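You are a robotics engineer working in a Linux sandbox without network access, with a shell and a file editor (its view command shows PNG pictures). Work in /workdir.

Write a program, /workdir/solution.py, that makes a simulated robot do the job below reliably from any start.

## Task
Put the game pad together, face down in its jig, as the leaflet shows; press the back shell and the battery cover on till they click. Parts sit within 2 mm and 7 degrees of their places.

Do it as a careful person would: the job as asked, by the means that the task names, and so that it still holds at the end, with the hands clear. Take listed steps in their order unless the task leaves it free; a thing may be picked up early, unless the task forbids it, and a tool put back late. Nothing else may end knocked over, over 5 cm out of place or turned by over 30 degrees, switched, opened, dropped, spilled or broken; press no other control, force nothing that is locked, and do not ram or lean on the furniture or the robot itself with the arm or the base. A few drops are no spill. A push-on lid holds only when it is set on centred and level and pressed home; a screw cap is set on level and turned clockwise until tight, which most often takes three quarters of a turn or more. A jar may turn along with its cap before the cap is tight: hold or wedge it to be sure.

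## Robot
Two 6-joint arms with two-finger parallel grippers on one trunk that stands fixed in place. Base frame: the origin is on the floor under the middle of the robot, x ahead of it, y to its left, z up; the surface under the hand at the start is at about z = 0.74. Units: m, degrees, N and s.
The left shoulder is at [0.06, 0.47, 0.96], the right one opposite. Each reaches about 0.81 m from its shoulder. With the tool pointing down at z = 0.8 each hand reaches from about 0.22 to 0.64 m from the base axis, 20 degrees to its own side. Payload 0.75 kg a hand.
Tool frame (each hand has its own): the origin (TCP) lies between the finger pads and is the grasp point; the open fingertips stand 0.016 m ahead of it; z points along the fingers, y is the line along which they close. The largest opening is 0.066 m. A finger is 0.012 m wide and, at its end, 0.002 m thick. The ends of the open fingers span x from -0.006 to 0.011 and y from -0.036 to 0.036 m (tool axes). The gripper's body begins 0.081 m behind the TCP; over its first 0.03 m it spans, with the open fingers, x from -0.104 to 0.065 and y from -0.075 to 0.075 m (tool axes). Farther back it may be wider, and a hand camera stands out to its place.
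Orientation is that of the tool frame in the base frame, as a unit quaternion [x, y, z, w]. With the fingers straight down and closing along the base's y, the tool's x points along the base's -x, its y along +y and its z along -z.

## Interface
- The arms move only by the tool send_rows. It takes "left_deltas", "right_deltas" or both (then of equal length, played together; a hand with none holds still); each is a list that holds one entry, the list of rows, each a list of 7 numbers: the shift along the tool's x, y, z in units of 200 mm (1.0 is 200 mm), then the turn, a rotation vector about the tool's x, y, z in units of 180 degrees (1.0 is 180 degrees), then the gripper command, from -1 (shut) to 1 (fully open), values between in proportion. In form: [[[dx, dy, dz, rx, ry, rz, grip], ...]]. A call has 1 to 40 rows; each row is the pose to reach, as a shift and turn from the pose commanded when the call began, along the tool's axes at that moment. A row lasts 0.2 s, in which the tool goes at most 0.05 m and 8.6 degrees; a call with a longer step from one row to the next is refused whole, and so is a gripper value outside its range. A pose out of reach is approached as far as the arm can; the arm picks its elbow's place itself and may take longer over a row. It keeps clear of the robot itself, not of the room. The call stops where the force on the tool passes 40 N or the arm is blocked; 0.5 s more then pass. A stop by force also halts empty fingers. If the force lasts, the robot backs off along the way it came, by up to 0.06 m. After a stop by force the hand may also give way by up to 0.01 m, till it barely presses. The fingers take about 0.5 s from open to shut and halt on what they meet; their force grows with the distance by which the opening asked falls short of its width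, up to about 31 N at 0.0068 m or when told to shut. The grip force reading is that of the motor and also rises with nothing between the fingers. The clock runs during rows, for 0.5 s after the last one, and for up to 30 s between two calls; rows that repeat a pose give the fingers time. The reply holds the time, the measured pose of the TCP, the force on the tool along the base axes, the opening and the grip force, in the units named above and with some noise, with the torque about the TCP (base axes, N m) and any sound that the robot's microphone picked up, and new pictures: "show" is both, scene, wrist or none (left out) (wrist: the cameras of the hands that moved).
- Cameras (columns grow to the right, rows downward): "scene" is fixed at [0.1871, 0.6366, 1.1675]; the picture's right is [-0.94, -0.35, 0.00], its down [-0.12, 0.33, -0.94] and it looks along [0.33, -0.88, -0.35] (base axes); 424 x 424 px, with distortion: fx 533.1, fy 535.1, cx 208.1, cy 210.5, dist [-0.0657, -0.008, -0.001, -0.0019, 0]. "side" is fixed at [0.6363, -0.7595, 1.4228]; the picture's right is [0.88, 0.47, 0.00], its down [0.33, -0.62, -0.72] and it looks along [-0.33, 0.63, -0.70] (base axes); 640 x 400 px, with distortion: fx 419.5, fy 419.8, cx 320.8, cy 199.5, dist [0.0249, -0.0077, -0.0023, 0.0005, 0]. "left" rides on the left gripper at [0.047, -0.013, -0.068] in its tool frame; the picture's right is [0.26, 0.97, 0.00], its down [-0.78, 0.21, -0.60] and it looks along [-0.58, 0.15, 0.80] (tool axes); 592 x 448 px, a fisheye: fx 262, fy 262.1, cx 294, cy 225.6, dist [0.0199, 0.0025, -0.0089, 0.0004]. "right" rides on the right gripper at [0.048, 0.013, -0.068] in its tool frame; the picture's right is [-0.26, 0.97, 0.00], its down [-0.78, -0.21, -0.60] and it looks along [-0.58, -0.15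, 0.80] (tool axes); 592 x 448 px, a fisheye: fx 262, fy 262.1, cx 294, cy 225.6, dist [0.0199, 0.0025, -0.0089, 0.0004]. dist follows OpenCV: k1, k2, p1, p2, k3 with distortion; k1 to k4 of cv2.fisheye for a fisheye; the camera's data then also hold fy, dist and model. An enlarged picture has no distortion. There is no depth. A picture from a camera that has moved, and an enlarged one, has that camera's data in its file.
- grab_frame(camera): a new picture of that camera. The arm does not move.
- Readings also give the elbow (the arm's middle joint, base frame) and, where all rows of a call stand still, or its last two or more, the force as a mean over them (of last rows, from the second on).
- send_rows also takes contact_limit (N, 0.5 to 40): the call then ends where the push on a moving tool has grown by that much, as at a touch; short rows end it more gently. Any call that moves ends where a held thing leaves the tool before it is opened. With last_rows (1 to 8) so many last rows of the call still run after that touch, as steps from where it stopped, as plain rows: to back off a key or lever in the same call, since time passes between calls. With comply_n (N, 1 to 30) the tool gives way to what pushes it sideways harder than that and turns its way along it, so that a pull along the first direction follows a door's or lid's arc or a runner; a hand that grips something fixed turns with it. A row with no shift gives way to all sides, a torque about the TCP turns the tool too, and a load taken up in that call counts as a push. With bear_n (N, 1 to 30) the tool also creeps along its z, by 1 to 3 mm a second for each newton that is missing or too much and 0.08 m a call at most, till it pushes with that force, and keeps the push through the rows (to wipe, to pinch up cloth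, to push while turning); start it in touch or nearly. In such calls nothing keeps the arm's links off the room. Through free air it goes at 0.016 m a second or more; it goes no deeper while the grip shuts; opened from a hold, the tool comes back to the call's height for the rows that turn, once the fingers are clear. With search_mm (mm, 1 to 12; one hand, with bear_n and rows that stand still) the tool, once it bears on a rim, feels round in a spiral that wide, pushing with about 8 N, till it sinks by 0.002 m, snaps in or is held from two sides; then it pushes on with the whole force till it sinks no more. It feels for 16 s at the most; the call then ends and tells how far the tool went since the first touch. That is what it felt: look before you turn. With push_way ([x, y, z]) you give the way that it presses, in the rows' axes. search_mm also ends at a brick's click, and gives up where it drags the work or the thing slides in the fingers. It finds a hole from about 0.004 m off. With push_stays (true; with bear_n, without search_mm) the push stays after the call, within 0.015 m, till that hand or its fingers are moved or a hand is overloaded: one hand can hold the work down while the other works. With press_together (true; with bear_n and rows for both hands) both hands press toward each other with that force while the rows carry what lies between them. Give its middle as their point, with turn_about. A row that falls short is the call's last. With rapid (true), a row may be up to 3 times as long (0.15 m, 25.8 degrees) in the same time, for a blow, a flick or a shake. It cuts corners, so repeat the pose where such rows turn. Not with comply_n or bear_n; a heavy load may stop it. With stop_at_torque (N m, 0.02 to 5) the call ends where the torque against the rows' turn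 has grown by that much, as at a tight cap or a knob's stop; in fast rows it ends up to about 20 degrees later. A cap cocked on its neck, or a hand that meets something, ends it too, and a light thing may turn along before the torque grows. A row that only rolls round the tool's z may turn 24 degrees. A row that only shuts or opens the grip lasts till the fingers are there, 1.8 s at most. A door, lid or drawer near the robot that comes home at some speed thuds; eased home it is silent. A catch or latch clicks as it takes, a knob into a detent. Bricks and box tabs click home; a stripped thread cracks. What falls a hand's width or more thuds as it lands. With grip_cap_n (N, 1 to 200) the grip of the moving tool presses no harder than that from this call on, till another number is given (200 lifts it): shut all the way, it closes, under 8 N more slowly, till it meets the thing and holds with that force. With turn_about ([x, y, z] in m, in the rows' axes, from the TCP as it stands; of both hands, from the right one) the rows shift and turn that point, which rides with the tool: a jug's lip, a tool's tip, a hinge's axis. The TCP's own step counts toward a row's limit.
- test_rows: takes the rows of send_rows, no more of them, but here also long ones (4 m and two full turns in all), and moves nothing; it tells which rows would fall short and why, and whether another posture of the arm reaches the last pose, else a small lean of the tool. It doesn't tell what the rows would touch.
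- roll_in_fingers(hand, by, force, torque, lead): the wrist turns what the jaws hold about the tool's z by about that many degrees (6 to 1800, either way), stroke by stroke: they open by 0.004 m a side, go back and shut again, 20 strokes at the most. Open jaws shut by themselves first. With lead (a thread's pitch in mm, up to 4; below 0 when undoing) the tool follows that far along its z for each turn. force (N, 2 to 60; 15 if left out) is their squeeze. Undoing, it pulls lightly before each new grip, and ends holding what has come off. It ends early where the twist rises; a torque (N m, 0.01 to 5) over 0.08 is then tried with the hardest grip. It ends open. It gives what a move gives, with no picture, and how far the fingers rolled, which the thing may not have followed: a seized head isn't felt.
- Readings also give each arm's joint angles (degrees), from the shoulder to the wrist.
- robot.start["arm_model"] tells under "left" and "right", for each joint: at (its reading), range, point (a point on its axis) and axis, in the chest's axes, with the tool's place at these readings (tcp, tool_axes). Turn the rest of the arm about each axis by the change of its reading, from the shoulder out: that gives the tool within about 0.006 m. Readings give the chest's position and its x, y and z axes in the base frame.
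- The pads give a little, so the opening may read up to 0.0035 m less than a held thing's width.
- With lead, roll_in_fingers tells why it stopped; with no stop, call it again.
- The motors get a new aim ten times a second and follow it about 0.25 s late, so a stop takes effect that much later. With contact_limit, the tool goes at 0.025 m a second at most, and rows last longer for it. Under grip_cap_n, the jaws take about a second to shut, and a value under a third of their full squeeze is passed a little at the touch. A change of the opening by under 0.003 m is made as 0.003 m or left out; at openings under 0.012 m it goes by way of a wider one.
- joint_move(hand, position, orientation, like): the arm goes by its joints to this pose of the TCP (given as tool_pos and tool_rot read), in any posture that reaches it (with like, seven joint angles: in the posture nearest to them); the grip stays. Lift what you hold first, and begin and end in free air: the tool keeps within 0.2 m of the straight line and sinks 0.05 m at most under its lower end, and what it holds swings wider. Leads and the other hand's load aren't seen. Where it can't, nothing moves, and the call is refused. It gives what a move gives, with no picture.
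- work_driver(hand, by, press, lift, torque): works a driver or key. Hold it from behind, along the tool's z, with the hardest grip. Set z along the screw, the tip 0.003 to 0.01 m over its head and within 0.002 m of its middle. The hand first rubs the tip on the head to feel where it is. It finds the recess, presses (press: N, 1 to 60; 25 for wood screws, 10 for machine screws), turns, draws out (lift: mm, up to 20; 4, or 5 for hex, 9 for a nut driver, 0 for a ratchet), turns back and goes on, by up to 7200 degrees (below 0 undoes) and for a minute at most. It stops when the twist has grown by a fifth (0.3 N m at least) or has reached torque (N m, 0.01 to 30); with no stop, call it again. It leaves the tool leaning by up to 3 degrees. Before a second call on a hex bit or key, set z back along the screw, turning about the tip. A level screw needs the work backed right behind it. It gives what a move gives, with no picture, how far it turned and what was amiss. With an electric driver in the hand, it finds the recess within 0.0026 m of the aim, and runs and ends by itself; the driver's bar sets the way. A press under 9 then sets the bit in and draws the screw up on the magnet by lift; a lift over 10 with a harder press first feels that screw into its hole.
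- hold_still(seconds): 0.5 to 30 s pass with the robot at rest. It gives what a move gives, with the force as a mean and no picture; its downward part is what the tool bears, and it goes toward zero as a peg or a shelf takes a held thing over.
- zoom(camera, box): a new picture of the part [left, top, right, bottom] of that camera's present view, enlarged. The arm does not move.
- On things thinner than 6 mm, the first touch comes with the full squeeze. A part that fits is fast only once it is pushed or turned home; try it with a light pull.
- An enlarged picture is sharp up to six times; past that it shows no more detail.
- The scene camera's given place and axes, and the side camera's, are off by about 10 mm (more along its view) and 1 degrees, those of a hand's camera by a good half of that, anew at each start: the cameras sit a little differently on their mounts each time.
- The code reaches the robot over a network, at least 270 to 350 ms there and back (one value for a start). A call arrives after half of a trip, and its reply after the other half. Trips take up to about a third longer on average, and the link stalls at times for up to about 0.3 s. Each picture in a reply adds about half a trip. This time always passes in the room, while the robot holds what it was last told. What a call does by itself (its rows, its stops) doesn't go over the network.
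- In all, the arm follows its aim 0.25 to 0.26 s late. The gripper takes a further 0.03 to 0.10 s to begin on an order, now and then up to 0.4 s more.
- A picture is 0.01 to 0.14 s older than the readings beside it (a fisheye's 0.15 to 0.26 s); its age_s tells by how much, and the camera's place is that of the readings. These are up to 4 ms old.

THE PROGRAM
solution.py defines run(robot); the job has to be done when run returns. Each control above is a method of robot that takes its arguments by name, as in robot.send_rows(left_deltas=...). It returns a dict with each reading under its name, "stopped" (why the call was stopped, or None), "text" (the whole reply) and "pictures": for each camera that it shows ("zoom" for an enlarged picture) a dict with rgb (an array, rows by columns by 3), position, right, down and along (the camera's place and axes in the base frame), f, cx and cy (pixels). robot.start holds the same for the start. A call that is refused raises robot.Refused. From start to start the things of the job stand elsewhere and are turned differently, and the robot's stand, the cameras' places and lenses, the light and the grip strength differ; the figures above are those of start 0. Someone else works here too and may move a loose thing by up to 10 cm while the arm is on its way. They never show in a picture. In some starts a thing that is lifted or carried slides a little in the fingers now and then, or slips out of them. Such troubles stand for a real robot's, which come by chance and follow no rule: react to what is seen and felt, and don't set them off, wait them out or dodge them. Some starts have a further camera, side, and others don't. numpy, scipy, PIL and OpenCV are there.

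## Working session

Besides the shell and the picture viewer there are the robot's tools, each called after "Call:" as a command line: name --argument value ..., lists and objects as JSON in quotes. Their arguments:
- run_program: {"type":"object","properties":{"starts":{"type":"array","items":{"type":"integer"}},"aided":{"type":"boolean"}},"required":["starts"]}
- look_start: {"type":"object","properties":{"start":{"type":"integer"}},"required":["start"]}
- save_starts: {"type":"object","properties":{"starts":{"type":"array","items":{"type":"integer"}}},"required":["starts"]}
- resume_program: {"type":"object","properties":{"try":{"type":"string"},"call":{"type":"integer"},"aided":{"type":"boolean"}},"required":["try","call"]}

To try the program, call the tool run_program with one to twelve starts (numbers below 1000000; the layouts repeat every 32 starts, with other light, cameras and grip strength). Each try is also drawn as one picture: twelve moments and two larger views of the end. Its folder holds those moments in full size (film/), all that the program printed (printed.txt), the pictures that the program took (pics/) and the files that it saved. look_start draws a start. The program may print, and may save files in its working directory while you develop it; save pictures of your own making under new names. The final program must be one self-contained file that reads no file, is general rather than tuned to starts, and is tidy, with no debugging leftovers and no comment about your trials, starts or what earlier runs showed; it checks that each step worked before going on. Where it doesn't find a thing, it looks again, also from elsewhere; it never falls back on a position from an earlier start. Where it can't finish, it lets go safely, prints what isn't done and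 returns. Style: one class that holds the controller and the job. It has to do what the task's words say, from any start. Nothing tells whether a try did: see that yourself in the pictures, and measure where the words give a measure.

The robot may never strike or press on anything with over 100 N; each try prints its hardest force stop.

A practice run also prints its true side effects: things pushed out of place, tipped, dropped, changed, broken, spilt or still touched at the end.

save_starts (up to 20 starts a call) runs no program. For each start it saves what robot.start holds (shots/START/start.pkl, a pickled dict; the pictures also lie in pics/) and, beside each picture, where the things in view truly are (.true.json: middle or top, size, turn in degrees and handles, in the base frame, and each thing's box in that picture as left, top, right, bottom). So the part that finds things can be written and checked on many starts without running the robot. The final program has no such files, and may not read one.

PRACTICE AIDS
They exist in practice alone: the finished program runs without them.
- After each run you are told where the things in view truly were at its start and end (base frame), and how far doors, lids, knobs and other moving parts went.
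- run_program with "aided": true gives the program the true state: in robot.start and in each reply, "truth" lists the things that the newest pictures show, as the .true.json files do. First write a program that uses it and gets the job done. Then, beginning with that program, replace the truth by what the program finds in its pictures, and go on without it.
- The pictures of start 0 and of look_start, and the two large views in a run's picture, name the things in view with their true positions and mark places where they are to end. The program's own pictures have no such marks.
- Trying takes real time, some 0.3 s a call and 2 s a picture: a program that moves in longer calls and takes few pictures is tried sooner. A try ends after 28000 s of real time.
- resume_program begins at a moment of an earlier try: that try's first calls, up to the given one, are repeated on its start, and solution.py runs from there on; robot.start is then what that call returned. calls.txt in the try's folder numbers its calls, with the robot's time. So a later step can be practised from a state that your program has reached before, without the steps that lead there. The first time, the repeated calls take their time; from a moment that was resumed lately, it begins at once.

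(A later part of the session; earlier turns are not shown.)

```bash
cd /workdir && sed -n 760,1180p core.py
```

```text
    def top_view(self, view, height):
        """The tints of a wide picture, laid flat on a level at that height above the table."""
        cells = np.moveaxis(np.indices(MAP_SIZE), 0, 2) + MAP_CORNER
        points = apply(inv(self.camera_pose(view.arm, view.q)), np.dstack([cells, np.full(MAP_SIZE, self.table + height)]))
        tints = self.tints(self.sample(view.rgb, self.project(view, points), cv2.BORDER_CONSTANT))
        tints -= view.arm.white.astype(np.float32)
        bare = (np.hypot(tints[..., 0], tints[..., 1]) < 0.04) & (tints[..., 2] > -0.8)
        coarse = np.float32([np.where(bare, tints[..., 2], 0)[::4, ::4], bare[::4, ::4]])
        total, count = ndimage.gaussian_filter(coarse, (0, 6, 6))
        tints[..., 2] -= cv2.resize(total / (count + 1e-3), MAP_SIZE[::-1])
        return tints

    @staticmethod
    def dotted_squares(tints):
        """The outlines of rubbers in a top view, found by their four black dots."""
        spots = cv2.morphologyEx(tints[..., 2], cv2.MORPH_BLACKHAT, disc(5))
        wide, turns = cv2.dilate(spots, disc(1)), np.arange(0, 90, 7.5)
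        scores = np.array([np.min([np.roll(wide, np.rint(dot).astype(int), (0, 1))
                                   for dot in 1.03 * DIAMOND @ flat(yaw=turn)[:2, :2].T], axis=0) for turn in turns])
        pale = (np.hypot(tints[..., 0], tints[..., 1]) < 0.2) & (tints[..., 2] > -0.6)
        labels, count = ndimage.label(ndimage.binary_dilation((scores.max(0) - spots > 0.5) & pale, iterations=2))
        squares = []
        for cell in ndimage.maximum_position(scores.max(0), labels, range(1, count + 1)):
            corners = apply(flat(*cell, 0, turns[scores[:, cell[0], cell[1]].argmax()]), outline(44, 44, 0, 0))
            squares.append(np.rint(corners[:, None, 1::-1]).astype(np.int32))
        return squares

    def detect(self, view, kinds):
        """Patches in a wide picture that have the colour and size of these kinds of part.

        A plausible one also has the expected details and lies on the bare table or on the rest.
        """
        tints = self.top_view(view, 8)
        eye = self.camera_pose(view.arm, view.q)[:3, 3]
        table = self.colour_map(tints, 'table')
        ground = np.zeros(MAP_SIZE) if self.mat is None else self.ground_map(None)
        on_table = self.mat is None or self.mat.any(1)[:, None]
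        found = []
        for kind in kinds:
            shape, colour = SHAPES[KINDS[kind][0]], KINDS[kind][1]
            mask = (self.colour_map(tints, colour) > 0.5) & on_table
            if kind == 'cover' and self.fitted:
                rays = apply(self.shell.pose, block(150, 62, 15, 10, 35).points) - eye
                mask &= ~self.footprint(eye + rays * (self.table + 8 - eye[2]) / rays[:, 2:])
            mask = ndimage.binary_opening(mask, iterations=6 if kind == 'direction key' else 2)
            contours = cv2.findContours(mask.astype(np.uint8), cv2.RETR_EXTERNAL, cv2.CHAIN_APPROX_NONE)[0]
            for contour in [*contours, *(self.dotted_squares(tints) if kind == 'rubber' else ())]:
                (column, row), sides, angle = cv2.minAreaRect(contour)
                centre = np.add((row, column), MAP_CORNER)
                slant = norm(centre - eye[:2]) / (eye[2] - self.table)
                base = min(self.map_value(ground, centre), 40)
                size = (np.sort(sides)[::-1] + 1) * (1 - max(base - 8, 0) / (eye[2] - self.table))
                excess = (size - shape.size[:2]) / (5 + 0.09 * np.array(shape.size[:2]))
                excess /= np.where(excess > 0, 1 + slant, 1)
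                fill = cv2.contourArea(contour) / max(sides[0] * sides[1], 1)
                if abs(excess[0]) > 1.3 or not -2.5 < excess[1] < 1.5 or fill < 0.45 or slant > 2:
                    continue
                patch = cv2.drawContours(np.zeros(MAP_SIZE, np.uint8), [contour], 0, 1, -1)
                distance = cv2.distanceTransform(1 - patch, cv2.DIST_L2, 3)
                surround, beyond = (table[(distance > near) & (distance < near + 6)].mean() for near in (4, 28))
                pierced = (norm(np.argwhere(patch > mask) - (row, column), axis=1) > 25).sum() > 25
                light = tints[cv2.erode(patch, np.ones((9, 9))) > 0, 2]
                plausible = np.abs(excess).max() < 1 and fill > 0.6 and {
                    'rubber': len(light) and np.median(light) - light.min() > 0.5, 'board': True,
                    'front shell': pierced and beyond > 0.45 and surround < 0.65,
                    'back shell': surround > 0.45 and not pierced}.get(kind, surround > 0.45)
                if kind in ('rubber', 'board') and surround < 0.75 and not ground[distance < 10].any():
                    base = REST_HEIGHT
                seen_at = base + (17 if kind == 'front shell' else 0.55 * shape.size[2])
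                centre += (eye[:2] - centre) * (seen_at - 8) / (eye[2] - self.table - 8)
                yaw = 90 - angle if sides[0] > sides[1] else -angle
                found.append(Record(kind=kind, shape=shape, colour=colour, pose=flat(*centre, self.table + base, yaw),
                                    plausible=plausible, doubt=slant + norm(excess) + 3 * (not plausible)))
        return found

    def front_shells(self, views):
        found = [part for view in views for part in self.detect(view, ['front shell']) if part.plausible]
        return sorted(found, key=lambda part: part.doubt)

    @staticmethod
    def same(part, other):
        """Whether two records stand for one thing."""
        return (other.colour == part.colour and (part.kind, other.kind) != ('cover', 'back shell')
                and norm((other.pose - part.pose)[:2, 3]) < 4 + other.shape.size[1] / 2)

    @staticmethod
    def overlap(part, other):
        """Whether two records claim the same room."""
        return norm((other.pose - part.pose)[:2, 3]) < (part.shape.size[1] + other.shape.size[1]) / 2

    def unknown_parts(self, views, kinds):
        """What may be parts of these kinds in the wide pictures and is not yet known, the likeliest first."""
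        found = []
        for part in sorted((part for view in views for part in self.detect(view, kinds)), key=lambda part: part.doubt):
            known = any(self.same(part, other) for other in self.fitted + self.parts + found)
            if not known and (self.mat is None or self.map_value(self.mat, part.pose[:3, 3])):
                found.append(part)
        return found

    def overviews(self, arm, shift):
        """Wide pictures of the arm's side of the table, from places that are shifted forward and outward."""
        views = []
        for x, y, heading, tilt in [(350, 70, 25, 0), (440, 130, 10, 10), (440, 300, 0, 5), (350, 300, -5, 0)]:
            place = (x + shift[0], arm.side * (y + shift[1]), self.table + 170)
            with suppress(Unreachable):
                self.travel(arm, downward(place, -arm.side * heading, tilt), 130)
            views.append(self.photograph(arm))
        if arm.white is None:
            arm.white = self.commonest_tint(self.tints(views[0].rgb)[60:260, 200:400].reshape(-1, 3))
        return views

    def map_clutter(self, views):
        """Map the work area. What is not bare table stands low within it, and tall beyond the table's borders."""
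        bare = np.max([self.colour_map(self.top_view(view, 0), 'table') for view in views], axis=0) > 0.5
        bare = ndimage.binary_opening(bare, iterations=3) | self.footprint(apply(self.shell.pose, outline(220, 105, 5, 0)))
        whole = bare.copy()
        for part in self.parts:
            raised = part.pose[2, 3] > self.table + 4
            patch = self.footprint(apply(part.pose, self.corners(part.shape, 35 if raised else 14)))
            whole |= patch & (part.shape.size[0] > 40)
            bare |= patch & (not raised)
        labels = ndimage.label(whole)[0]
        whole = ndimage.binary_fill_holes(labels == np.bincount(labels[whole]).argmax())
        distances = norm(np.moveaxis(np.indices(MAP_SIZE), 0, 2) + MAP_CORNER - self.shell.pose[:2, 3], axis=2)
        low = ndimage.binary_opening(whole & ~bare, iterations=4)
        near_edge = np.flatnonzero(whole.sum(1) > 300)[0]
        whole[:near_edge + 20] = whole[near_edge + 20]
        self.mat = ndimage.binary_erosion(whole, iterations=10) & (distances < WORK_RADIUS)
        self.mat[:near_edge] = False
        labels = ndimage.label(self.mat)[0]
        self.mat = labels == np.bincount(labels[self.mat]).argmax()
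        whole[:near_edge + 20] = True
        self.clutter = np.clip(2.5 * ndimage.distance_transform_edt(~whole), (REST_HEIGHT - 2) * low, 130)

    def survey(self, views):
        """Note the loose parts and the clutter round the jig. Returns whether all the parts were seen."""
        self.parts, self.mat = [], None
        off_jig = self.height_map(None, 3) == 0
        self.parts = [part for part in self.unknown_parts(views, list(KINDS)[1:])
                      if part.plausible and self.map_value(off_jig, part.pose[:3, 3])]
        self.map_clutter(views)
        self.parts = [part for part in self.parts if self.map_value(self.mat, part.pose[:3, 3])]
        return not Counter(task.kind for task in STEPS) - Counter(part.kind for part in self.parts)

    # ------------------------------------------------------------------------ calibration

    def measure_fingers(self, arm):
        """Find the fingertips in the camera's frame, which also tells where the camera truly sits."""
        self.set_grip(arm, 30)
        shape = Record(size=(30, 30, 1), solids=self.fingers(arm.opening, length=45), marks=[], creases=[])
        ends = np.array([(x, y, z) for x in (-9, 9) for y in (-27, 27) for z in (6, -14)])
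        results = []
        for x, y in [(400, 170), (340, 90), (420, 60), (330, 230)]:
            self.travel(arm, downward((x, arm.side * y, self.table + 110), -arm.side * 50, 0), 110)
            view = self.photograph(arm, apply(self.hand_pose(arm), ends))
            results += [self.fit(view, shape, 'dark', flat(z=depth) @ arm.tips, spread(9, 9, 9, 0.8, 0.8))
                        for depth in (0, 12, -12)]
            best = max(results, key=lambda result: result.support)
            if best.match > 0.95:
                break
        if best.match < FAIR_MATCH:
            raise RuntimeError(f'the {arm.name} camera does not get a clear view of its fingers')
        arm.mount, arm.tips = arm.mount @ arm.tips @ inv(best.pose), best.pose
        self.set_grip(arm, FULL_OPENING)

    def viewpoints(self, arm):
        """Hand poses, varied in heading and tilt, from which the camera sees the front shell."""
        centre = apply(self.shell.pose, np.array([0, 0, 17]))
        azimuth = np.degrees(self.bearings(arm, self.shell.pose)[0])
        camera = inv(arm.tips)
        ray = camera[:3, :3] @ (0, -0.28, 0.96)
        poses = []
        for turn, tilts, nearest in [(0, (25, 35, 45), 170), (45, (10, 25, 40), 190), (25, (35, 45), 280),
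                                     (-25, (40, 45), 200), (-45, (10, 25, 40), 190), (0, (0, 10, 20, 30), 200)]:
            options = [downward(centre, azimuth + turn, tilt) @ pose(-camera[:3, 3] - distance * ray)
                       for tilt in tilts for distance in range(nearest, nearest + 150, 25)]
            poses += [hand for hand in options if self.strain(arm, hand) < 8 and hand[0, 3] > 240][:1]
        return poses

    def solve_calibration(self):
        """Fit the errors of both arms, and the front shell's place, to all sightings of that shell."""
        doubts = np.tile(np.r_[np.radians([1, 1.2, 1.2, 2.5, 2, 3]), 1.5, 1.5, 1.5, np.radians([0.4] * 3)], 2)
        noise = np.repeat([0.5, np.radians(0.15)], 3)

        def residuals(values):
            errors, shell = dict(zip(('left', 'right'), values[:24].reshape(2, 12))), flat(*values[24:])
            misses = [difference(shell, self.camera_pose(arm, q, errors[arm.name]) @ seen) / noise
                      for arm, q, seen in self.sightings]
            return np.r_[np.ravel(misses), values[:24] / doubts, (values[26] - TABLE_HEIGHT) / 3]

        start = np.r_[self.arms[0].errors, self.arms[1].errors, self.shell.pose[:3, 3], yaw_of(self.shell.pose)]
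        values = least_squares(residuals, start, x_scale=np.r_[doubts, 5, 5, 5, 1], loss='soft_l1', f_scale=2).x
        self.arms[0].errors, self.arms[1].errors = values[:24].reshape(2, 12)
        self.shell.pose, self.table = flat(*values[24:]), values[26]

    def calibrate(self, arm):
        """Learn the arm's errors by looking at the front shell from several sides."""
        count, shell = 0, self.shell
        near, far = spread(5, 5, 5, 1.5, 2), spread(20, 20, 25, 4, 5)
        for hand in self.viewpoints(arm) * 2:
            with suppress(Unreachable):
                self.travel(arm, hand, 90)
            guess = shell.pose if count else (self.front_shells([self.photograph(arm)]) + [shell])[0].pose
            view = self.photograph(arm, apply(guess, self.corners(shell.shape, 15)))
            camera = self.camera_pose(arm, view.q)
            results = (self.fit(view, shell.shape, 'teal', inv(camera) @ guess @ flat(z=rise, yaw=turn), doubt,
                                self.finger_obstacles(view), (0, 180))
                       for doubt, rise, turn in [(near, 0, 0), (far, 0, 0), (far, 0, 180), (far, -15, 0), (far, 15, 180)])
            result = next((result for result in results if result.match > 0.8), None)
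            if result:
                if not self.sightings:
                    shell.pose = camera @ result.pose
                self.sightings.append((arm, view.q, result.pose))
                self.solve_calibration()
                count += 1
                if count == 6:
                    break
        if count < 3:
            raise RuntimeError(f'the {arm.name} camera does not get a clear view of the front shell')

    def prepare(self):
        """Look over the table, calibrate both arms and find the parts."""
        views = []
        for arm in self.arms:
            self.take_aim(arm)
            self.park(arm)
        for shift in VIEW_SHIFTS:
            for arm in self.arms:
                self.clear_way(arm)
                views += self.overviews(arm, shift)
                if shift is VIEW_SHIFTS[0]:
                    self.measure_fingers(arm)
            shells = self.front_shells(views)
            if shells:
                break
        else:
            raise RuntimeError('the front shell is not to be seen')
        self.shell = shells[0]
        for arm in self.arms:
            self.clear_way(arm)
            self.calibrate(arm)
        if not self.survey(views):
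            for arm in self.arms:
                self.clear_way(arm)
                views += self.overviews(arm, VIEW_SHIFTS[1])
            self.survey(views)

    # ------------------------------------------------------------------------ planning

    @staticmethod
    def map_cells(points):
        return np.clip(np.rint(points[..., :2] - MAP_CORNER).astype(int), 0, np.subtract(MAP_SIZE, 1))

    def map_value(self, layer, points):
        cells = self.map_cells(points)
        return layer[cells[..., 0], cells[..., 1]]

    def footprint(self, points):
        """The map's cells under the convex body round some points."""
        hull = cv2.convexHull(self.map_cells(points)[:, ::-1].astype(np.int32))
        return cv2.fillConvexPoly(np.zeros(MAP_SIZE, np.uint8), hull, 1) > 0

    def height_map(self, without, margin):
        """How high the jig and the parts but one stand above the table, widened by the margin."""
        heights = np.zeros(MAP_SIZE, np.float32)
        bodies = [apply(self.shell.pose, points) for points in JIG]
        others = [apply(part.pose, body.points) for part in self.fitted + self.parts if part is not without
                  for body in part.shape.solids]
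        for index, points in enumerate(bodies + others):
            layer = self.footprint(points)
            top = points[:, 2].max() - self.table
            heights[layer] = top if index < len(bodies) else np.maximum(heights[layer], top)
        return cv2.dilate(heights, disc(margin))

    def ground_map(self, without):
        """How high a part would lie that has fallen there."""
        return np.maximum(self.height_map(without, 0), self.clutter)

    def needed_lift(self, heights, hands, closed, opened, load=()):
        """How much higher the hand and the points of its load would have to be to touch nothing, between two openings."""
        back, across = np.reshape(np.meshgrid([0, 3, 7, 12, 20, 35, 60], np.linspace(0, 1, 5)), (2, -1))
        x = 5 + 0.194 * back - across * (10 + 0.536 * back)
        fingers = [(x, side * (opened / 2 + 1.5 + 0.46 * back), -back) for side in (1, -1)]
        fingers += [(x[back == 0], np.full(5, side * closed / 2), np.zeros(5)) for side in (1, -1)]
        body = [(x, y, z) for x in (-104, -50, 0, 65) for y in (-75, -35, 0, 35, 75) for z in (-97, -160, -240)]
        body += [(60, y, -80) for y in (-25, 0, 25)] + list(load)
        points = np.vstack([np.hstack(fingers).T, body])
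        points = np.einsum('...ij,nj->...ni', hands[..., :3, :3], points) + hands[..., None, :3, 3]
        return (self.map_value(heights, points) + self.table - points[..., 2]).max(-1)

    @staticmethod
    def grips(part, stretched):
        """The ways to hold a part: the hand's pose in the part's frame, and what speaks against each.

        A stretched arm may take it nearer its end and with the fingers leaning farther. It may also
        come to it askew, as the part swings square between the closing fingers.
        """
        force, levels, sides = GRIPS[KINDS[part.kind][0]]
        angular = stretched and part.shape.size[0] > 31
        grips = []
        for level, (heading, width, shift), skew in product(levels, sides, (0, -10, 10, -20, 20) if angular else (0,)):
            shift -= angular * min((sum(part.shape.size[:2]) - width) / 4, 22 if shift else 14) * (1 - abs(skew) / 40)
            span = round(width / np.cos(np.radians(skew)) + 12 * abs(np.tan(np.radians(skew))))
            for tilt in range(0, 55 if stretched else 45, 5) if span < FULL_OPENING - 6 else ():
                ahead = -5 + 0.12 * tilt + 5 * np.cos(np.radians(tilt))
                hand = downward((ahead, 0, level + 5 * np.sin(np.radians(tilt))), 0, tilt)
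                approach, hand = (flat(yaw=heading) @ flat(shift, yaw=turn) @ hand for turn in (skew, 0))
                cost = (((tilt - 10) / 15) ** 2 + (shift / 20) ** 2 + (skew / 4) ** 2
                        + 3 * levels.index(level) + 8 * (width < 12))
                grips.append(Record(approach=approach, span=span, hand=hand, width=width, level=level,
                                    force=force, cost=cost))
        return grips

    def crowding(self, part, hands, widths, gap, limit):
        """What speaks against hand poses for want of room; infinite if they need a lift over the limit."""
        widths = np.broadcast_to(widths, hands.shape[:-2])
        costs = np.zeros(widths.shape)
        maps = [self.height_map(part, margin) for margin in (1, 3, 6)] + [self.clutter]
        for width in np.unique(widths):
            chosen = widths == width
            opened = min(width + gap, FULL_OPENING)
            tight, near, wide, tall = (self.needed_lift(heights, hands[chosen], width, opened).clip(0) for heights in maps)
            cost = 0.5 * tight + 0.4 * near + 0.15 * wide + 0.3 * (tall - 2).clip(0)
            costs[chosen] = np.where(tight > limit, np.inf, cost)
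        return costs

    def free_room(self, part):
        """How far each map cell is from the work area's border and from all things but the part."""
        return ndimage.distance_transform_edt(self.mat & (self.ground_map(part) < 1))

    def spare_places(self, part):
        """Poses on the bare table where the part can be laid down to be gripped anew."""
        free = self.free_room(part)
        turns = [0] if part.shape is SHAPES['button'] else ALL_ROUND
        places = [flat(x, y, self.table, yaw) for x in range(270, 500, 20) for y in range(-280, 300, 20)
                  if self.map_value(free, np.array([x, y])) > part.shape.size[1] * 0.7 + 20 for yaw in turns]
        places = np.array(places).reshape(-1, 4, 4)
        rims = np.einsum('pij,nj->pni', places[:, :3, :3], outline(*part.shape.size[:2], 1, 0)) + places[:, None, :3, 3]
        return places[self.map_value(free, rims).min(1) > 12]

    def seats(self, task):
        return np.array([task.seat @ flat(yaw=turn) for turn in task.turns])

    def plan(self, part, task):
        """The best arm and grip for the part, and a spare place to take it to if it cannot go straight to its seat."""
        if lean(part.pose) > TOPPLED:
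            return self.plan_righting(part)
        return self.plan_upright(part, task, stretched=False) or self.plan_upright(part, task, stretched=True)

    def plan_upright(self, part, task, stretched):
        """A plan for a part that lies the right way up. A stretched arm only fetches it nearer."""
        grips = self.grips(part, stretched)
        approaches, spans, hands, widths, levels, costs = map(np.array, zip(*[
            (grip.approach, grip.span, grip.hand, grip.width, grip.level, grip.cost) for grip in grips]))
        clearance = apply(part.pose, self.corners(part.shape, 0))[:, 2].min() - self.table
        raised = clearance > 4
        picks = flat(z=0 if raised else -clearance) @ part.pose @ approaches
        puts = self.base_of(task).pose @ self.seats(task)[:, None] @ hands
        pick_costs = costs + self.crowding(part, picks, spans, PICK_GAP, 1.5) + 30 * (raised & (levels == 0))
        put_costs = self.crowding(part, puts, widths, RELEASE_GAP, task.entry - 2.5)
        picking = np.array([pick_costs + self.strain(arm, picks, LEEWAY * stretched) for arm in self.arms])
        putting = np.array([(put_costs + self.strain(arm, puts)).min(0) for arm in self.arms])
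        direct = np.where(stretched, np.inf, picking + putting)
        arm, grip = np.unravel_index(direct.argmin(), direct.shape)
        best = Record(cost=direct.min(), arm=self.arms[arm], grip=grips[grip], spare=None)
        if best.cost > RELAY_COST:
            places = self.spare_places(part)
            resting = np.array([self.strain(arm, places[:, None] @ hands) for arm in self.arms])
            first = resting + picking[:, None]
            second = resting + np.where(levels < 0, np.inf, costs + putting)[:, None]
            totals = first.min((0, 2), initial=np.inf) + second.min((0, 2), initial=np.inf) + RELAY_COST
            if totals.min(initial=np.inf) < best.cost:
                place = totals.argmin()
                arm, grip = np.unravel_index(first[:, place].argmin(), picking.shape)
                best = Record(cost=totals.min(), arm=self.arms[arm], grip=grips[grip], spare=places[place])
        return best if np.isfinite(best.cost) else None

    def toppled_grips(self, part):
        """The ways to hold a part that is not upright: hand poses, widths and what speaks against each."""
        shape, heights = part.shape, self.height_map(part, 1)
        round_part = shape.size[0] == shape.size[1]
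        axis = np.cross(part.pose[:3, 2], (0, 0, 1)) if round_part else part.pose[:3, 0]
        centre, grips = apply(part.pose, np.array([0, 0, 0.65 * shape.size[2]])), []
        for turn in range(0, 360, 30):
            heading = np.degrees(np.arctan2(axis[1], axis[0])) + turn
            hands = np.array([downward(centre, heading, tilt) @ flat(z=2) for tilt in RIGHTING_TILTS])
            width = round(np.ptp(surface(shape, part.pose) @ hands[0, :3, 1]))
            lifts = (self.needed_lift(heights, hands, width, width + PICK_GAP) + 1).clip(0)
            askew = turn % 90 > 0 and not (round_part and lean(part.pose) > 160)
            if 0.7 * shape.size[0] < width < FULL_OPENING - PICK_GAP:
                grips += [(flat(z=lift) @ hand, width, lift + 70 * askew) for hand, lift in zip(hands, lifts) if lift < 7]
        return grips

    def plan_righting(self, part):
        """A plan to turn a toppled part upright and to lay it down so.

        The wrist swings farthest sideways. Where it cannot right the part at once, it lays it on
        its side with its top pointing that way, well away from the table's edge.
        """
        grips = self.toppled_grips(part)
        if not grips:
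            return None
        picks, widths, costs = map(np.array, zip(*grips))
        pick_costs = costs + self.crowding(part, picks, widths, PICK_GAP, 1.5)
        spots = np.unique(self.spare_places(part)[:, :3, 3], axis=0)[::4] + (0, 0, max(7, part.shape.size[1] / 2))
        puts = np.array([downward((0, 0, 0), heading, tilt) for heading in range(-150, 180, 30) for tilt in RIGHTING_TILTS])
        puts = np.concatenate([pose(spot) @ puts for spot in spots])
        put_costs = self.crowding(part, puts, widths.max(), RELEASE_GAP, 0)
        put_costs += norm((puts - part.pose)[:, :2, 3], axis=1) / 200
        tops = np.einsum('pij,kj->pki', puts[:, :3, :3], (inv(picks) @ part.pose)[:, :3, 2])
        leans, facing = np.degrees(np.arccos(tops[..., 2].clip(-1, 1))), np.arctan2(tops[..., 1], tops[..., 0])
        settled = np.select([leans < 15, leans < 115], [0, 80], 180)
        brink = 2 * ramp(self.map_value(ndimage.distance_transform_edt(self.mat), puts[:, :3, 3]), 100, 40)
        plans = []
        for arm in self.arms:
            cramped = (ramp(norm(puts[:, :2, 3] - arm.shoulder[:2], axis=1), 450, 600)
                       + ramp(puts[:, 0, 3] - TRUNK_FRONT, 90, 60) + brink)
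            awkward = 15 * (np.cos(facing - self.bearings(arm, puts)[0][:, None]) ** 2 + cramped[:, None])
            totals = ((settled + np.abs(leans - settled)) / 2 + awkward * (settled > 0)
                      + pick_costs + self.strain(arm, picks) + (put_costs + self.strain(arm, puts))[:, None])
            put, pick = np.unravel_index(totals.argmin(), totals.shape)
```

```bash
cd /workdir && sed -n 1180,1480p core.py
```

```text
            put, pick = np.unravel_index(totals.argmin(), totals.shape)
            hand, width, force = inv(part.pose) @ picks[pick], widths[pick], GRIPS[KINDS[part.kind][0]][0]
            grip = Record(approach=hand, span=width, hand=hand, width=width, level=None, force=force)
            place = puts[put] @ inv(hand)
            place[2, 3] += self.table - surface(part.shape, place)[:, 2].min()
            plans.append(Record(cost=totals.min(), arm=arm, grip=grip, spare=place))
        best = min(plans, key=lambda plan: plan.cost)
        return best if np.isfinite(best.cost) else None

    def best_seat(self, arm, part, task):
        """The turn of the seat that suits the part as it sits in the hand, or None if none does."""
        seats = self.seats(task)
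        hands = self.base_of(task).pose @ seats @ inv(arm.held)
        costs = self.crowding(part, hands, arm.width, RELEASE_GAP, task.entry - 2) + self.strain(arm, hands, LEEWAY - 2)
        return seats[costs.argmin()] if np.isfinite(costs.min()) else None

    def base_of(self, task):
        return next(part for part in [self.shell, *self.fitted] if part.kind == task.base)

    # ------------------------------------------------------------------------ close looks

    def cross_turn(self, view, placed, obstacles, doubt):
        """By how many degrees to turn the key so that the cross under its disc lies on sharp edges."""
        image = cv2.GaussianBlur(np.sqrt(view.rgb / view.rgb.mean() * 30000), (0, 0), 1.2).mean(2)
        turns, scores = np.arange(-45, 45), []
        for turn in turns:
            points, pixels, normals, _ = self.visible_edges(view, SHAPES['key'], placed @ flat(yaw=turn), obstacles)
            low = points[:, 2] < 7.5
            scores.append(0)
            if low.any():
                levels = self.sample(image, pixels[low, None] + np.c_[-4:5:2] * normals[low, None])
                sharpness = np.abs(levels @ (0, -1, 0, 1, 0)) - np.abs(levels @ (-1, 1, 0, -1, 1))
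                scores[-1] = (np.sqrt(sharpness.clip(0, 9)) - 1).sum()
        return turns[np.argmax(scores - np.minimum(np.radians(turns) ** 2 / doubt / 2, 8))]

    def shows_dots(self, view, placed):
        """Whether a rubber has its black dots up."""
        spots = np.array([np.c_[DIAMOND, np.full(4, 3.25)], outline(20, 20, 0, 2.5, corner_points=1)])
        dots, between = self.sample(self.tints(view.rgb)[..., 2], self.project(view, apply(placed, spots)))
        return between.max() - np.median(dots) > 0.6

    def surroundings(self, part, camera):
        """The bodies that may hide a part, with their poses in the camera's frame."""
        others = [other for other in [self.shell, *self.fitted, *self.parts]
                  if other is not part and norm(other.pose[:3, 3] - part.pose[:3, 3]) < 150]
        obstacles = [(other.shape.solids, inv(camera) @ other.pose, False) for other in others]
        if part is not self.shell:
            obstacles.append(([FLOOR], inv(camera) @ self.shell.pose, False))
        return obstacles

    def close_up(self, arm, part, margin):
        return self.photograph(arm, apply(part.pose, self.corners(part.shape, margin)))

    def sight(self, view, part, guess, doubt, turns=(0,)):
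        """Fit a part to a picture. The guess and the result's pose are in the base frame."""
        camera = self.camera_pose(view.arm, view.q)
        obstacles = self.finger_obstacles(view) + self.surroundings(part, camera)
        result = self.fit(view, part.shape, part.colour, inv(camera) @ guess, doubt, obstacles, turns)
        if part.kind == 'direction key' and doubt[5, 5] > np.radians(2.5) ** 2 and result.tone > 0.3:
            turned = result.pose @ flat(yaw=self.cross_turn(view, result.pose, obstacles, doubt[5, 5]))
            result = self.fit(view, part.shape, part.colour, turned, spread(0.5, 0.5, 0.5, 0.3, 0.5), obstacles)
        coloured = result.tone > {'teal': 0.85, 'green': 0.72}.get(part.colour, 0.4)
        likely = coloured and (part.kind != 'rubber' or self.shows_dots(view, result.pose))
        result.good, result.fair = (likely and result.match > least for least in (GOOD_MATCH, FAIR_MATCH))
        angular = part.shape.size[0] > 31    # straight edges also match when shifted along them; the colour does not
        result.pose, result.score = camera @ result.pose, max(result.support, 0) * (result.tone if angular else 1)
        return result

    def sight_base(self, view, task):
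        """The pose of what a step's part goes onto, as this picture has it."""
        base = self.base_of(task)
        result = self.sight(view, base, base.pose, spread(0.7, 0.7, 0.7, 0.2, 0.25))
        return result.pose if result.match > 0.6 else base.pose

    def sight_held(self, arm, part, margin=5):
        """Look how the part sits in the hand. Returns the picture, or None if the part is not seen there."""
        part.pose = self.hand_pose(arm) @ arm.held
        if not max(arm.width - 9, 6) < arm.opening < arm.width + 3:
            return None
        view = self.close_up(arm, part, margin)
        hand, best = self.hand_pose(arm), None
        spin = spread(0, 0, 0, 0, 5 * (part.kind == 'direction key'))    # a disc may roll between the fingers
        for shift, pivot in [(0, 0), (3, 0), (0, 15), (0, -15), (6, 0), (0, 30), (0, -30)]:
            held = step((0, 0, shift, 0, np.radians(pivot), 0)) @ arm.held
            result = self.sight(view, part, hand @ held, carry_spread(spread(1.5, 0.5, 1.5, 2, 2, pitch=4), held) + spin)
            if best is None or result.match > best.match + 0.08 and result.support > best.support + 8:
                best = result
            if best.match > 0.88:
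                break
        if best.match > FAIR_MATCH:
            part.pose, arm.held = best.pose, inv(hand) @ best.pose
            return view

    # ------------------------------------------------------------------------ finding a part

    def easiest_hand(self, point, tilt, arms):
        """The arm and hand pose that reach a point most easily, with about that tilt."""
        options = [(arm, downward(point, heading, leaning), ((leaning - tilt) / 15) ** 2 + (arm is not self.busy))
                   for arm in arms for heading in range(-90, 91, 15) for leaning in range(0, 45, 5)]
        return min(options, key=lambda option: self.strain(*option[:2]) + option[2])[:2]

    def resting_place(self, ground, shape, place):
        """The pose in which a shape would lie on the ground under a level place: on the lowest plane that clears it."""
        points = apply(place, np.mgrid[-0.5:0.5:15j, -0.5:0.5:9j, 0:1].reshape(3, -1).T * shape.size)
        offsets = np.c_[points[:, :2] - place[:2, 3], np.ones(len(points))]
        rise_x, rise_y, height = linprog((0, 0, 1), -offsets, -self.map_value(ground, points), bounds=(None, None)).x
        slope = rotation(np.arctan([rise_y, -rise_x, 0]).clip(-0.5, 0.5))
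        return pose((*place[:2, 3], self.table + height), slope @ place[:3, :3])

    def on_shell(self, part, placed):
        """Whether a part at that pose would lie on a shell of its own colour, where it is hard to make out."""
        return part.colour == self.shell.colour and placed[2, 3] > self.table + 25

    def search_pose(self, view, part):
        """Fit a part that may have fallen and may lie in any way near its supposed place."""
        shape, points, ground = part.shape, surface(part.shape, part.pose), self.ground_map(part)
        middle = flat(*(points.min(0) + points.max(0))[:2] / 2, 0, yaw_of(part.pose))
        uneven = ground[self.footprint(apply(part.pose, self.corners(shape, 8)))].max() > 2
        doubt, results = spread(4, 4, 4, 10, 12) if uneven else spread(4, 4, 1, 1.5, 12), []
        ring = DIAMOND * (0.25 + shape.size[1] / 45)
        farther = [*ring @ [(1, 1), (-1, 1)], *2 * ring] if part.colour == self.shell.colour else []
        for shift in [(0, 0), *ring, *farther]:
            place = self.resting_place(ground, shape, middle @ flat(*shift))
            for posture in postures(shape)[:3 if part.kind in TOPPLING else 1]:
                on_side = 45 < lean(posture) < 135
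                if not (on_side and self.on_shell(part, place)):
                    results += [self.sight(view, part, place @ flat(yaw=yaw) @ posture, carry_spread(doubt, posture))
                                for yaw in range(0, 360, 30 if on_side and shape.size[0] < 20 else 90)]
            best = max(results, key=merit)
            if best.good or not uneven or max(result.tone for result in results) < 0.3:
                break
        return best if part.kind in TOPPLING else self.improve(view, part, best)

    def improve(self, view, part, best):
        """Try the poses round a poor fit, as long as that leads to a better one. The part may lean on something."""
        length, width = part.shape.size[:2]
        changes = np.diag([0.12 * length, 0.25 * width, 6, 0.3, min(0.3, 16 / length), min(0.4, 30 / length)])
        for _ in range(6):
            if best.tone < 0.3 or best.good and best.match > 0.92:
                break
            other = max((self.sight(view, part, best.pose @ step(change), spread(4, 4, 4, 10, 12), LIKE_TURNS[part.kind])
                         for change in [np.zeros(6), *changes, *-changes]), key=merit)
            if merit(other) < (best.good, best.fair, best.score + 3):
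                break
            best = other
        return best

    def look_closely(self, arm, hand, part):
        """Fit a part to a picture that is taken from above that hand pose."""
        self.clear_way(arm)
        arm.grip = FULL_OPENING
        lift = self.needed_lift(self.ground_map(part), hand, FULL_OPENING, FULL_OPENING) + 15
        self.travel(arm, flat(z=max(lift, 35 + part.shape.size[0] / 4)) @ hand)
        view = self.close_up(arm, part, 12 + part.shape.size[1] / 3)
        doubt = spread(4, 4, 1, 0.4, 45 if part.kind == 'direction key' else 6)
        result = self.sight(view, part, part.pose, doubt, LIKE_TURNS[part.kind])
        if not result.good or result.match < 0.95:
            other = self.search_pose(view, part)
            if merit(other) > (result.good, result.fair, 1.1 * result.score + 4):
                result = other
        return self.cover_side(view, part, result) if part.kind == 'cover' else result

    def cover_side(self, view, part, result):
        """Tell which way up the cover lies: with its open side up, it shows many more edges."""
        if not result.fair or TOPPLED < lean(result.pose) < 180 - TOPPLED:
            return result
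        flipped = self.sight(view, part, result.pose @ postures(part.shape)[-1], spread(1.5, 1.5, 1, 0.4, 2))
        closed, opened = sorted((result, flipped), key=lambda side: lean(side.pose))
        return opened if opened.good and opened.support > 1.28 * closed.support or not closed.fair else closed

    def examine(self, part, task, visits):
        """Go to a part that was seen from afar and find its exact pose. Returns whether it is there.

        A doubtful match calls for a look from another side. Each further look asks a little less,
        except where the part lies on a shell of its own colour.
        """
        plan = self.plan(part, task) if lean(part.pose) < TOPPLED and not visits else None
        if plan:
            arm, hand = plan.arm, part.pose @ plan.grip.approach
        else:
            arm, hand = self.easiest_hand(part.pose[:3, 3], 10, self.arms)
        for looks in (visits, visits + 1):
            if not np.isfinite(self.strain(arm, hand, LEEWAY)):
                break
            result = self.look_closely(arm, hand, part)
            taken = any(other.colour == part.colour and norm((other.pose - result.pose)[:3, 3]) < 5
                        for other in [self.shell, *self.fitted])
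            if taken or not result.fair or surface(part.shape, result.pose)[:, 2].min() < self.table - 4:
                break
            part.pose = result.pose
            allowance = 0 if self.on_shell(part, part.pose) else 0.04 * looks
            if result.match > max(GOOD_MATCH - allowance, FAIR_MATCH + 0.09 * (not part.plausible)):
                return True
            arm, hand = self.easiest_hand(part.pose[:3, 3], 30 if lean(hand) > 160 else 0, self.arms)
        return False

    def candidates(self, kind):
        """Where a part of that kind may lie, the likeliest first. It looks round ever more widely."""
        known = [part for part in self.parts if part.kind == kind]
        doubtful = [part for part in known[:1] if self.on_shell(part, part.pose)]
        yield from known[len(doubtful):1]
        yield from self.unknown_parts([self.look_down(self.busy)], [kind])[:2] + doubtful
        for shift in VIEW_SHIFTS:
            for arm in sorted(self.arms, key=lambda arm: arm is not self.busy):
                self.clear_way(arm)
                yield from self.unknown_parts(self.overviews(arm, shift), [kind])[:3]
            yield from known[1:]
            known = []

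    def locate(self, task):
        """Find a loose part for the step, and put it first among the known ones."""
        tried = []
        for part in self.candidates(task.kind):
            self.forget(part)
            visits = sum(norm(part.pose[:2, 3] - place) < 10 for place in tried)
            tried.append(part.pose[:2, 3])
            with suppress(Unreachable):
                if visits < 3 and self.examine(part, task, visits):
                    self.parts = [part] + [other for other in self.parts
                                           if not self.overlap(part, other) and not self.on_shell(other, other.pose)]
                    return part
        raise RuntimeError(f'no {task.kind} is to be found')

    def forget(self, part):
        self.parts = [other for other in self.parts if other is not part]

    def look_down(self, arm):
        """Rise from where the hand is and take a wide picture."""
        arm.grip = FULL_OPENING
        self.travel(arm, self.easiest_hand((*self.hand_pose(arm)[:2, 3], self.table + 130), 5, [arm])[1], 130)
        return self.photograph(arm)

    # ------------------------------------------------------------------------ handling

    def clear_way(self, arm):
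        self.busy = arm
        for other in self.arms:
            if other is not arm and other.side * self.hand_pose(other)[1, 3] < 300:
                self.park(other)

    def align(self, arm, goal, points, across, upright):
        """Nudge the hand until the points that ride with it are where the goal pose has them."""
        carried = apply(inv(goal), points)
        for attempt in range(8):
            errors = apply(self.hand_pose(arm), carried) - points
            slack = 1 + attempt / 7
            if abs(errors[:, 2].mean()) > upright * slack:
                self.creep(arm, goal, points.mean(0), [SHOULDER, *WRIST], touching=attempt > 2)
            elif norm(errors[:, :2], axis=1).max() > across * slack:
                self.creep(arm, goal, points.mean(0), WRIST)
            else:
                break

    def pick_up(self, part, plan):
        """Grip the part and lift it. Returns whether it is in the hand."""
        arm, grip = plan.arm, plan.grip
        self.clear_way(arm)
        arm.grip = min(grip.span + PICK_GAP, FULL_OPENING)
        goal = part.pose @ grip.approach
        self.travel(arm, flat(z=surface(part.shape, part.pose)[:, 2].max() + 4 - lowest_tip(goal)) @ goal)
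        doubt = spread(1.5, 1.5, 1, 0.4, 3.5 if part.kind == 'direction key' else 1.5)
        view = self.close_up(arm, part, 6)
        result = self.sight(view, part, part.pose, doubt)
        if not (result.fair or result.tone > 0.95 and result.match > 0.55):
            other = self.search_pose(view, part)
            part.pose = other.pose if other.fair else part.pose
            return False
        part.pose = result.pose
        goal = part.pose @ grip.approach
        self.move(arm, goal, pace=4)
        self.align(arm, goal, goal[None, :3, 3], 1.0, 0.9)
        if grip.level == 0:
            self.creep(arm, flat(z=-1.5) @ goal, goal[:3, 3] - (0, 0, 1.5), [SHOULDER, *WRIST], touching=True)
        arm.held, arm.width = inv(self.hand_pose(arm)) @ goal @ inv(grip.hand), grip.width
        arm.held[1, 3] = inv(grip.hand)[1, 3]
        self.set_grip(arm, 0, grip_cap_n=grip.force)
        self.clicked = False
        self.move(arm, flat(z=15) @ self.hand_pose(arm), pace=6)
        return self.sight_held(arm, part) is not None

    def carry(self, arm, part, goal):
        """Take the held part to a hand pose, low over what lies between, so that it would not fall far."""
        here = self.hand_pose(arm)
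        hands = np.array([here, *self.line(arm, here, goal, 22)])
        ground = cv2.dilate(self.ground_map(part).clip(6).astype(np.float32), disc(20))
        grid = np.mgrid[-0.5:0.5:7j, -0.5:0.5:3j, 0:1:2j].reshape(3, -1).T * part.shape.size
        lifts = self.needed_lift(ground, hands, arm.width, arm.width, apply(arm.held, grid))
        heights = np.minimum(hands[:, 2, 3] + lifts + 12, self.table + CROSSING)
        hands[:, 2, 3] = ndimage.uniform_filter1d(ndimage.maximum_filter1d(heights, 3), 3)
        try:
            self.move(arm, *hands, goal)
        except Unreachable:
            self.travel(arm, goal)

    def release(self, arm):
        arm.grip = min(arm.width + RELEASE_GAP, FULL_OPENING)
        self.send(arm, [arm.aim] * 3)
        self.move(arm, flat(z=22) @ self.hand_pose(arm), pace=6)

    def laying_pose(self, arm, part, place):
        """The hand pose that lays the held part there, pivoted only as far as the arm and the table require."""
```

```bash
cd /workdir && sed -n 1480,1750p core.py
```

```text
        """The hand pose that lays the held part there, pivoted only as far as the arm and the table require."""
        pivots = np.arange(-40, 45, 10)
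        hands = np.array([place @ inv(arm.held) @ step((0, 0, 0, 0, angle, 0)) for angle in np.radians(pivots)])
        hands[:, 2, 3] += [self.table - surface(part.shape, hand @ arm.held)[:, 2].min() for hand in hands]
        lifts = self.needed_lift(self.height_map(part, 0), hands, arm.width, arm.width).clip(0)
        best = np.argmin(self.strain(arm, hands, LEEWAY).clip(0, 250) / 10 + lifts + np.abs(pivots) / 2)
        return flat(z=lifts[best]) @ hands[best]

    def lay_down(self, arm, part, place):
        """Lay the held part on the table, unless it is lost on the way."""
        self.carry(arm, part, flat(z=8) @ self.laying_pose(arm, part, place))
        if self.sight_held(arm, part) is None and arm.opening < 6:
            return
        self.move(arm, flat(z=-0.5) @ self.laying_pose(arm, part, place), pace=3, touching=True)
        part.pose = place
        self.release(arm)

    def put_back(self, arm, part):
        """Lay down what the hand still holds. If it has lost the part, suppose that to lie below it."""
        if arm.grip > 0:
            return
        self.send(arm, [arm.aim] * 4)
        if arm.opening > 6:
            places = self.spare_places(part)
            hands = places @ inv(arm.held)
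            costs = (self.strain(arm, hands, LEEWAY - 2) + self.crowding(part, hands, arm.width, RELEASE_GAP, 20)
                     + norm(places[:, :3, 3] - part.pose[:3, 3], axis=1) / 100)
            self.lay_down(arm, part, places[costs.argmin()])
        if arm.grip == 0:
            part.pose[2, 3] = self.table + np.median(self.ground_map(part)[self.footprint(surface(part.shape, part.pose))])

    def insert(self, arm, part, task):
        """Carry the held part to its seat and probe till it engages. Returns the seat if it has."""
        ends = np.array([(side * 0.4 * part.shape.size[0], 0, 0) for side in (1, -1)])
        seat, drift = None, np.zeros(2)
        for attempt in range(10):
            if seat is None:
                seat = self.best_seat(arm, part, task)
                if seat is None:
                    return None
                self.carry(arm, part, flat(z=task.entry + 7) @ self.base_of(task).pose @ seat @ inv(arm.held))
            view = self.sight_held(arm, part, 20)
            if view is None:
                return None
            target = self.sight_base(view, task) @ seat
            goal = target @ inv(arm.held)
            opened = min(arm.width + RELEASE_GAP, FULL_OPENING)
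            tight, roomy = (self.needed_lift(self.height_map(part, margin), goal, arm.width, opened) for margin in (0, 2))
            lift = max(0, tight, min(roomy, task.entry - 3))
            if lift > task.entry - 2 or not np.isfinite(self.strain(arm, goal, LEEWAY)):
                seat = None
                continue
            mouth, probe = flat(z=task.entry + 2), flat(z=max(lift, task.entry - 3))
            if norm(difference(self.hand_pose(arm), goal)[3:]) > np.radians(1.5):
                self.move(arm, flat(z=task.entry + 5) @ goal, pace=5)
            self.align(arm, mouth @ goal, apply(mouth @ target, ends), 0.55, 1.0)
            self.creep(arm, probe @ goal, (probe @ target)[:3, 3], [SHOULDER, *WRIST], True, min(2.5 * attempt, 4), drift)
            *aside, height = (self.hand_pose(arm) @ arm.held - target)[:3, 3]
            drift = np.clip(drift + np.multiply(aside, 0.7 if attempt else 1.3), -4, 4)
            if height < task.entry - 1.2:
                if height > lift + 1.5:
                    self.move(arm, flat(z=lift + 0.3) @ goal, pace=2, touching=True)
                self.sight_held(arm, part)
                if apply(inv(target) @ part.pose, ends)[:, 2].max() < task.entry - 1:
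                    return seat
            self.move(arm, flat(z=task.entry + 6) @ goal, pace=5)

    def press(self, spot, force=None, shift=(0, 0)):
        """Press on a spot with shut fingers, lightly or with a force, and go on pressing through a shift.

        The shoulder is the softest joint, so the force is upright when the aim swings round the shoulder.
        """
        arm, hand = self.easiest_hand(spot, 0, self.arms)
        hand = hand @ flat(-3 * min(1, (180 - lean(hand)) / 10))
        hand = flat(z=spot[2] - lowest_tip(hand)) @ hand
        self.clear_way(arm)
        arm.grip = 0
        self.travel(arm, flat(z=8) @ hand)
        over = flat(z=2.5) @ hand
        self.align(arm, over, over[None, :3, 3], 1.2, 1.2)
        if force:
            outward = (spot - arm.shoulder) / norm(spot - arm.shoulder)
            way = outward * outward[2] - (0, 0, 1)
            places = np.linspace((0, 0), shift, int(norm(shift) / 3) + 1)
            aims = [arm.aim] * 15 + [flat(*place) @ arm.aim for place in places]
            self.send(arm, aims, bear_n=force, push_way=(way / norm(way) @ arm.aim[:3, :3]).tolist())
            self.take_aim(arm)
        else:
            for goal in [flat(z=-3) @ hand, flat(*shift, -4) @ hand][:1 + any(shift)]:
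                self.creep(arm, goal, goal[:3, 3], [SHOULDER, *WRIST], touching=True)
        self.move(arm, flat(z=22) @ self.hand_pose(arm), pace=10, touching=True)
        arm.grip = FULL_OPENING
        self.move(arm, flat(z=28) @ hand)

    def slide_clear(self, part):
        """Slide a part that leans on something, is hemmed in or lies far off onto free table. Returns whether it did."""
        if lean(part.pose) > TOPPLED or surface(part.shape, part.pose)[:, 2].min() > self.table + 6:
            return False
        inward = min(((arm.shoulder - part.pose[:3, 3])[:2] for arm in self.arms), key=norm)
        downhill = part.pose[:2, 2] / max(norm(part.pose[:2, 2]), 0.15)
        wanted = 30 * downhill + inward * max(0, 1 - 620 / norm(inward))
        shifts = np.array([shift for shift in product(range(-70, 75, 5), repeat=2) if norm(shift) < 72])
        rims = apply(part.pose, self.corners(part.shape, 0))[:, :2]
        rims = np.linspace(rims, np.roll(rims, 1, axis=0), 12).reshape(-1, 2) + shifts[:, None]
        cramped = (15 - self.map_value(self.free_room(part), rims)).clip(0)
        shift = shifts[np.argmin(norm(shifts - wanted, axis=1) + 3 * cramped.max(1) + 10 * cramped.mean(1))]
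        if norm(shift) < 10:
            return False
        spots = apply(part.pose, np.array(PRESS_SPOTS[KINDS[part.kind][0]], float))
        self.press(spots[np.argmax(spots[:, :2] @ shift)], 4, shift)
        part.pose = flat(*part.pose[:2, 3] + shift, self.table, yaw_of(part.pose))
        return True

    def raised_side(self, view, case):
        """Toward where the game pad's outer shell rests on the jig's rim in a picture, or None if it lies flat."""
        seat, doubt = flat(z=0 if case is self.shell else self.shell.shape.size[2]), spread(0.7, 0.7, 0.7, 0.2, 0.25)
        level = self.sight(view, case, self.shell.pose @ seat, doubt)
        low = (level.pose - self.shell.pose @ seat)[2, 3] < 1.4
        if low and level.match > 0.93:
            return None
        supports = {side: self.sight(view, case, self.shell.pose @ perch(*side) @ seat, doubt).support
                    for side in product((-1, 0, 1), repeat=2) if any(side)}
        side = max(supports, key=supports.get)
        return side if supports[side] > max(level.support, 0) * (1.3 if low else 1) + 25 else None

    def level_pad(self, newest):
        """Check that the game pad lies flat in the jig, and slide it off the jig's rim. Returns whether it had to."""
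        layers = [part for part in [self.shell, *self.fitted, newest] if part.shape.size[0] > 100]
        top, case = layers[-1], layers[-1 if layers[-1].kind == 'back shell' else 0]
        spots = apply(inv(self.shell.pose) @ top.pose, np.array(PRESS_SPOTS[top.kind][-2:], float))
        spots = spots[spots[:, 0].argsort()]
        for attempt in range(7):
            hands = self.viewpoints(self.busy)
            self.travel(self.busy, hands[attempt % len(hands)])
            side = self.raised_side(self.close_up(self.busy, case, 8), case)
            self.perched = side is not None
            if side is None or attempt == 6:
                return attempt > 0
            spot = spots[int(side[0] > 0) if side[0] else attempt % 2]
            away = -self.shell.pose[:2, :2] @ side
            self.press(apply(self.shell.pose @ perch(*side), spot), shift=away * (3.5 + attempt / 2))

    def seating(self, part, task, seat):
        """Look at a part that was let go. Returns its pose relative to the seat, or None if it is not there."""
        view = self.close_up(self.busy, part, 20)
        target = self.sight_base(view, task) @ seat
        result, other = (self.sight(view, part, guess, spread(0.7, 0.7, 0.8, 2, 1.5)) for guess in (target, part.pose))
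        if (other.good, other.support) > (result.good, result.support + 4):
            result = other
        offset = inv(target) @ result.pose
        if result.fair and norm(offset[:2, 3]) < 2.5:
            part.pose = result.pose
            return offset

    def settle(self, part, task, seat):
        """Check that the part that was let go lies in its seat, and press it home. Returns whether it is in."""
        spots = np.array(PRESS_SPOTS[KINDS[part.kind][0]], float)
        for attempt in range(6):
            offset = self.seating(part, task, seat)
            if offset is None or not task.clicks and norm(offset[:2, 3]) > 1.5 and lean(offset) > 6 and attempt:
                return False
            rises = (apply(offset, spots) - spots)[:, 2]
            latched = self.clicked or not task.clicks
            if latched and rises.max() < 1.3 + 0.3 * attempt and lean(offset) < 5 + 0.7 * attempt:
                return True
            spot = spots[0 if not latched and rises.max() < rises[0] + 1 else rises.argmax()]
            self.press(apply(part.pose, spot), None if latched else min(22 + 3 * attempt, 30))
        return False

    def bring(self, part, task):
        """Take the part one stage toward its seat. Returns the seat if the part was let go in it."""
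        plan = self.plan(part, task)
        stuck = plan is None or self.misses >= (1 if lean(part.pose) > 8 else 2)
        with suppress(Unreachable, self.robot.Refused):
            if stuck and self.slide_clear(part):
                self.misses = 0
                return None
        if plan is None:
            self.forget(part)
            return None
        self.misses += 1
        with suppress(Unreachable, self.robot.Refused):
            if self.pick_up(part, plan):
                self.misses = 0
                if plan.spare is not None:
                    self.lay_down(plan.arm, part, plan.spare)
                elif (seat := self.insert(plan.arm, part, task)) is not None:
                    self.release(plan.arm)
                    return seat
        self.put_back(plan.arm, part)

    def taken_seat(self, part, task):
        """The seat in which the part lies already, or None."""
        for seat in self.seats(task):
            offset = difference(self.base_of(task).pose @ seat, part.pose)
            if norm(offset[:2]) < 2 and offset[2] < task.entry - 1 and norm(offset[3:]) < np.radians(9):
                return seat

    def review(self):
        """Look whether the earlier parts that lie open are still in their seats. Doubtful ones count as loose again."""
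        view, doubtful = self.close_up(self.busy, self.shell, 8), []
        for part in self.fitted[:-1]:
            top = part.pose[2, 3] + part.shape.size[2] - self.table
            if self.map_value(self.height_map(part, 0), part.pose[:3, 3]) < top:
                result = self.sight(view, part, part.pose, spread(0.7, 0.7, 0.8, 2, 1.5))
                if np.isfinite(result.support) and not (result.fair and norm((result.pose - part.pose)[:3, 3]) < 2):
                    doubtful.append(part)
        self.fitted = [part for part in self.fitted if not any(part is other for other in doubtful)]
        self.parts = doubtful + self.parts

    def open_steps(self):
        return [task for task in STEPS if not any(part.task is task for part in self.fitted)]

    def install(self, task):
        """Do one step of the leaflet."""
        seat, handled = None, False
        for _ in range(20):
            with suppress(Unreachable, self.robot.Refused):
                part = self.locate(task)
                seat = self.taken_seat(part, task) if seat is None else None
                if seat is None:
                    seat, handled = self.bring(part, task), True
                if seat is None:
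                    continue
                seated = self.settle(part, task, seat)
                if (self.clicked or not task.clicks) and self.level_pad(part):
                    seated = self.settle(part, task, seat)
                if seated:
                    self.forget(part)
                    part.pose, part.task = self.base_of(task).pose @ seat, task
                    self.fitted.append(part)
                    if handled:
                        self.review()
                    return
        raise RuntimeError(f'the {task.kind} cannot be brought into its place')

    def withdraw(self, arm):
        """Let go of what the hand still holds, close above the ground, and take the hand clear."""
        with suppress(Unreachable, self.robot.Refused):
            if arm.grip == 0 and arm.opening > 6:
                hand = self.hand_pose(arm)
                lift = self.needed_lift(self.ground_map(None), hand, arm.width, arm.width)
                self.move(arm, flat(z=min(0, lift + 10)) @ hand, pace=6, touching=True)
                self.release(arm)
        with suppress(Unreachable, self.robot.Refused):
            arm.grip = FULL_OPENING
            self.park(arm)

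    def assemble(self):
        """Do the whole job, or as much of it as can be done."""
        try:
            self.prepare()
            for _ in range(3 * len(STEPS)):
                for task in self.open_steps()[:1]:
                    self.install(task)
        except (RuntimeError, self.robot.Refused) as trouble:
            print(f'Stopped, as {trouble}.')
        missing = ', '.join(task.kind for task in self.open_steps())
        print(f'Not fitted: {missing}.' if missing else 'The game pad is assembled.')
        if self.perched:
            print('The game pad does not lie flat in its jig.')
        for arm in self.arms:
            self.withdraw(arm)


def run(robot):
    GamePadAssembler(robot).assemble()
```

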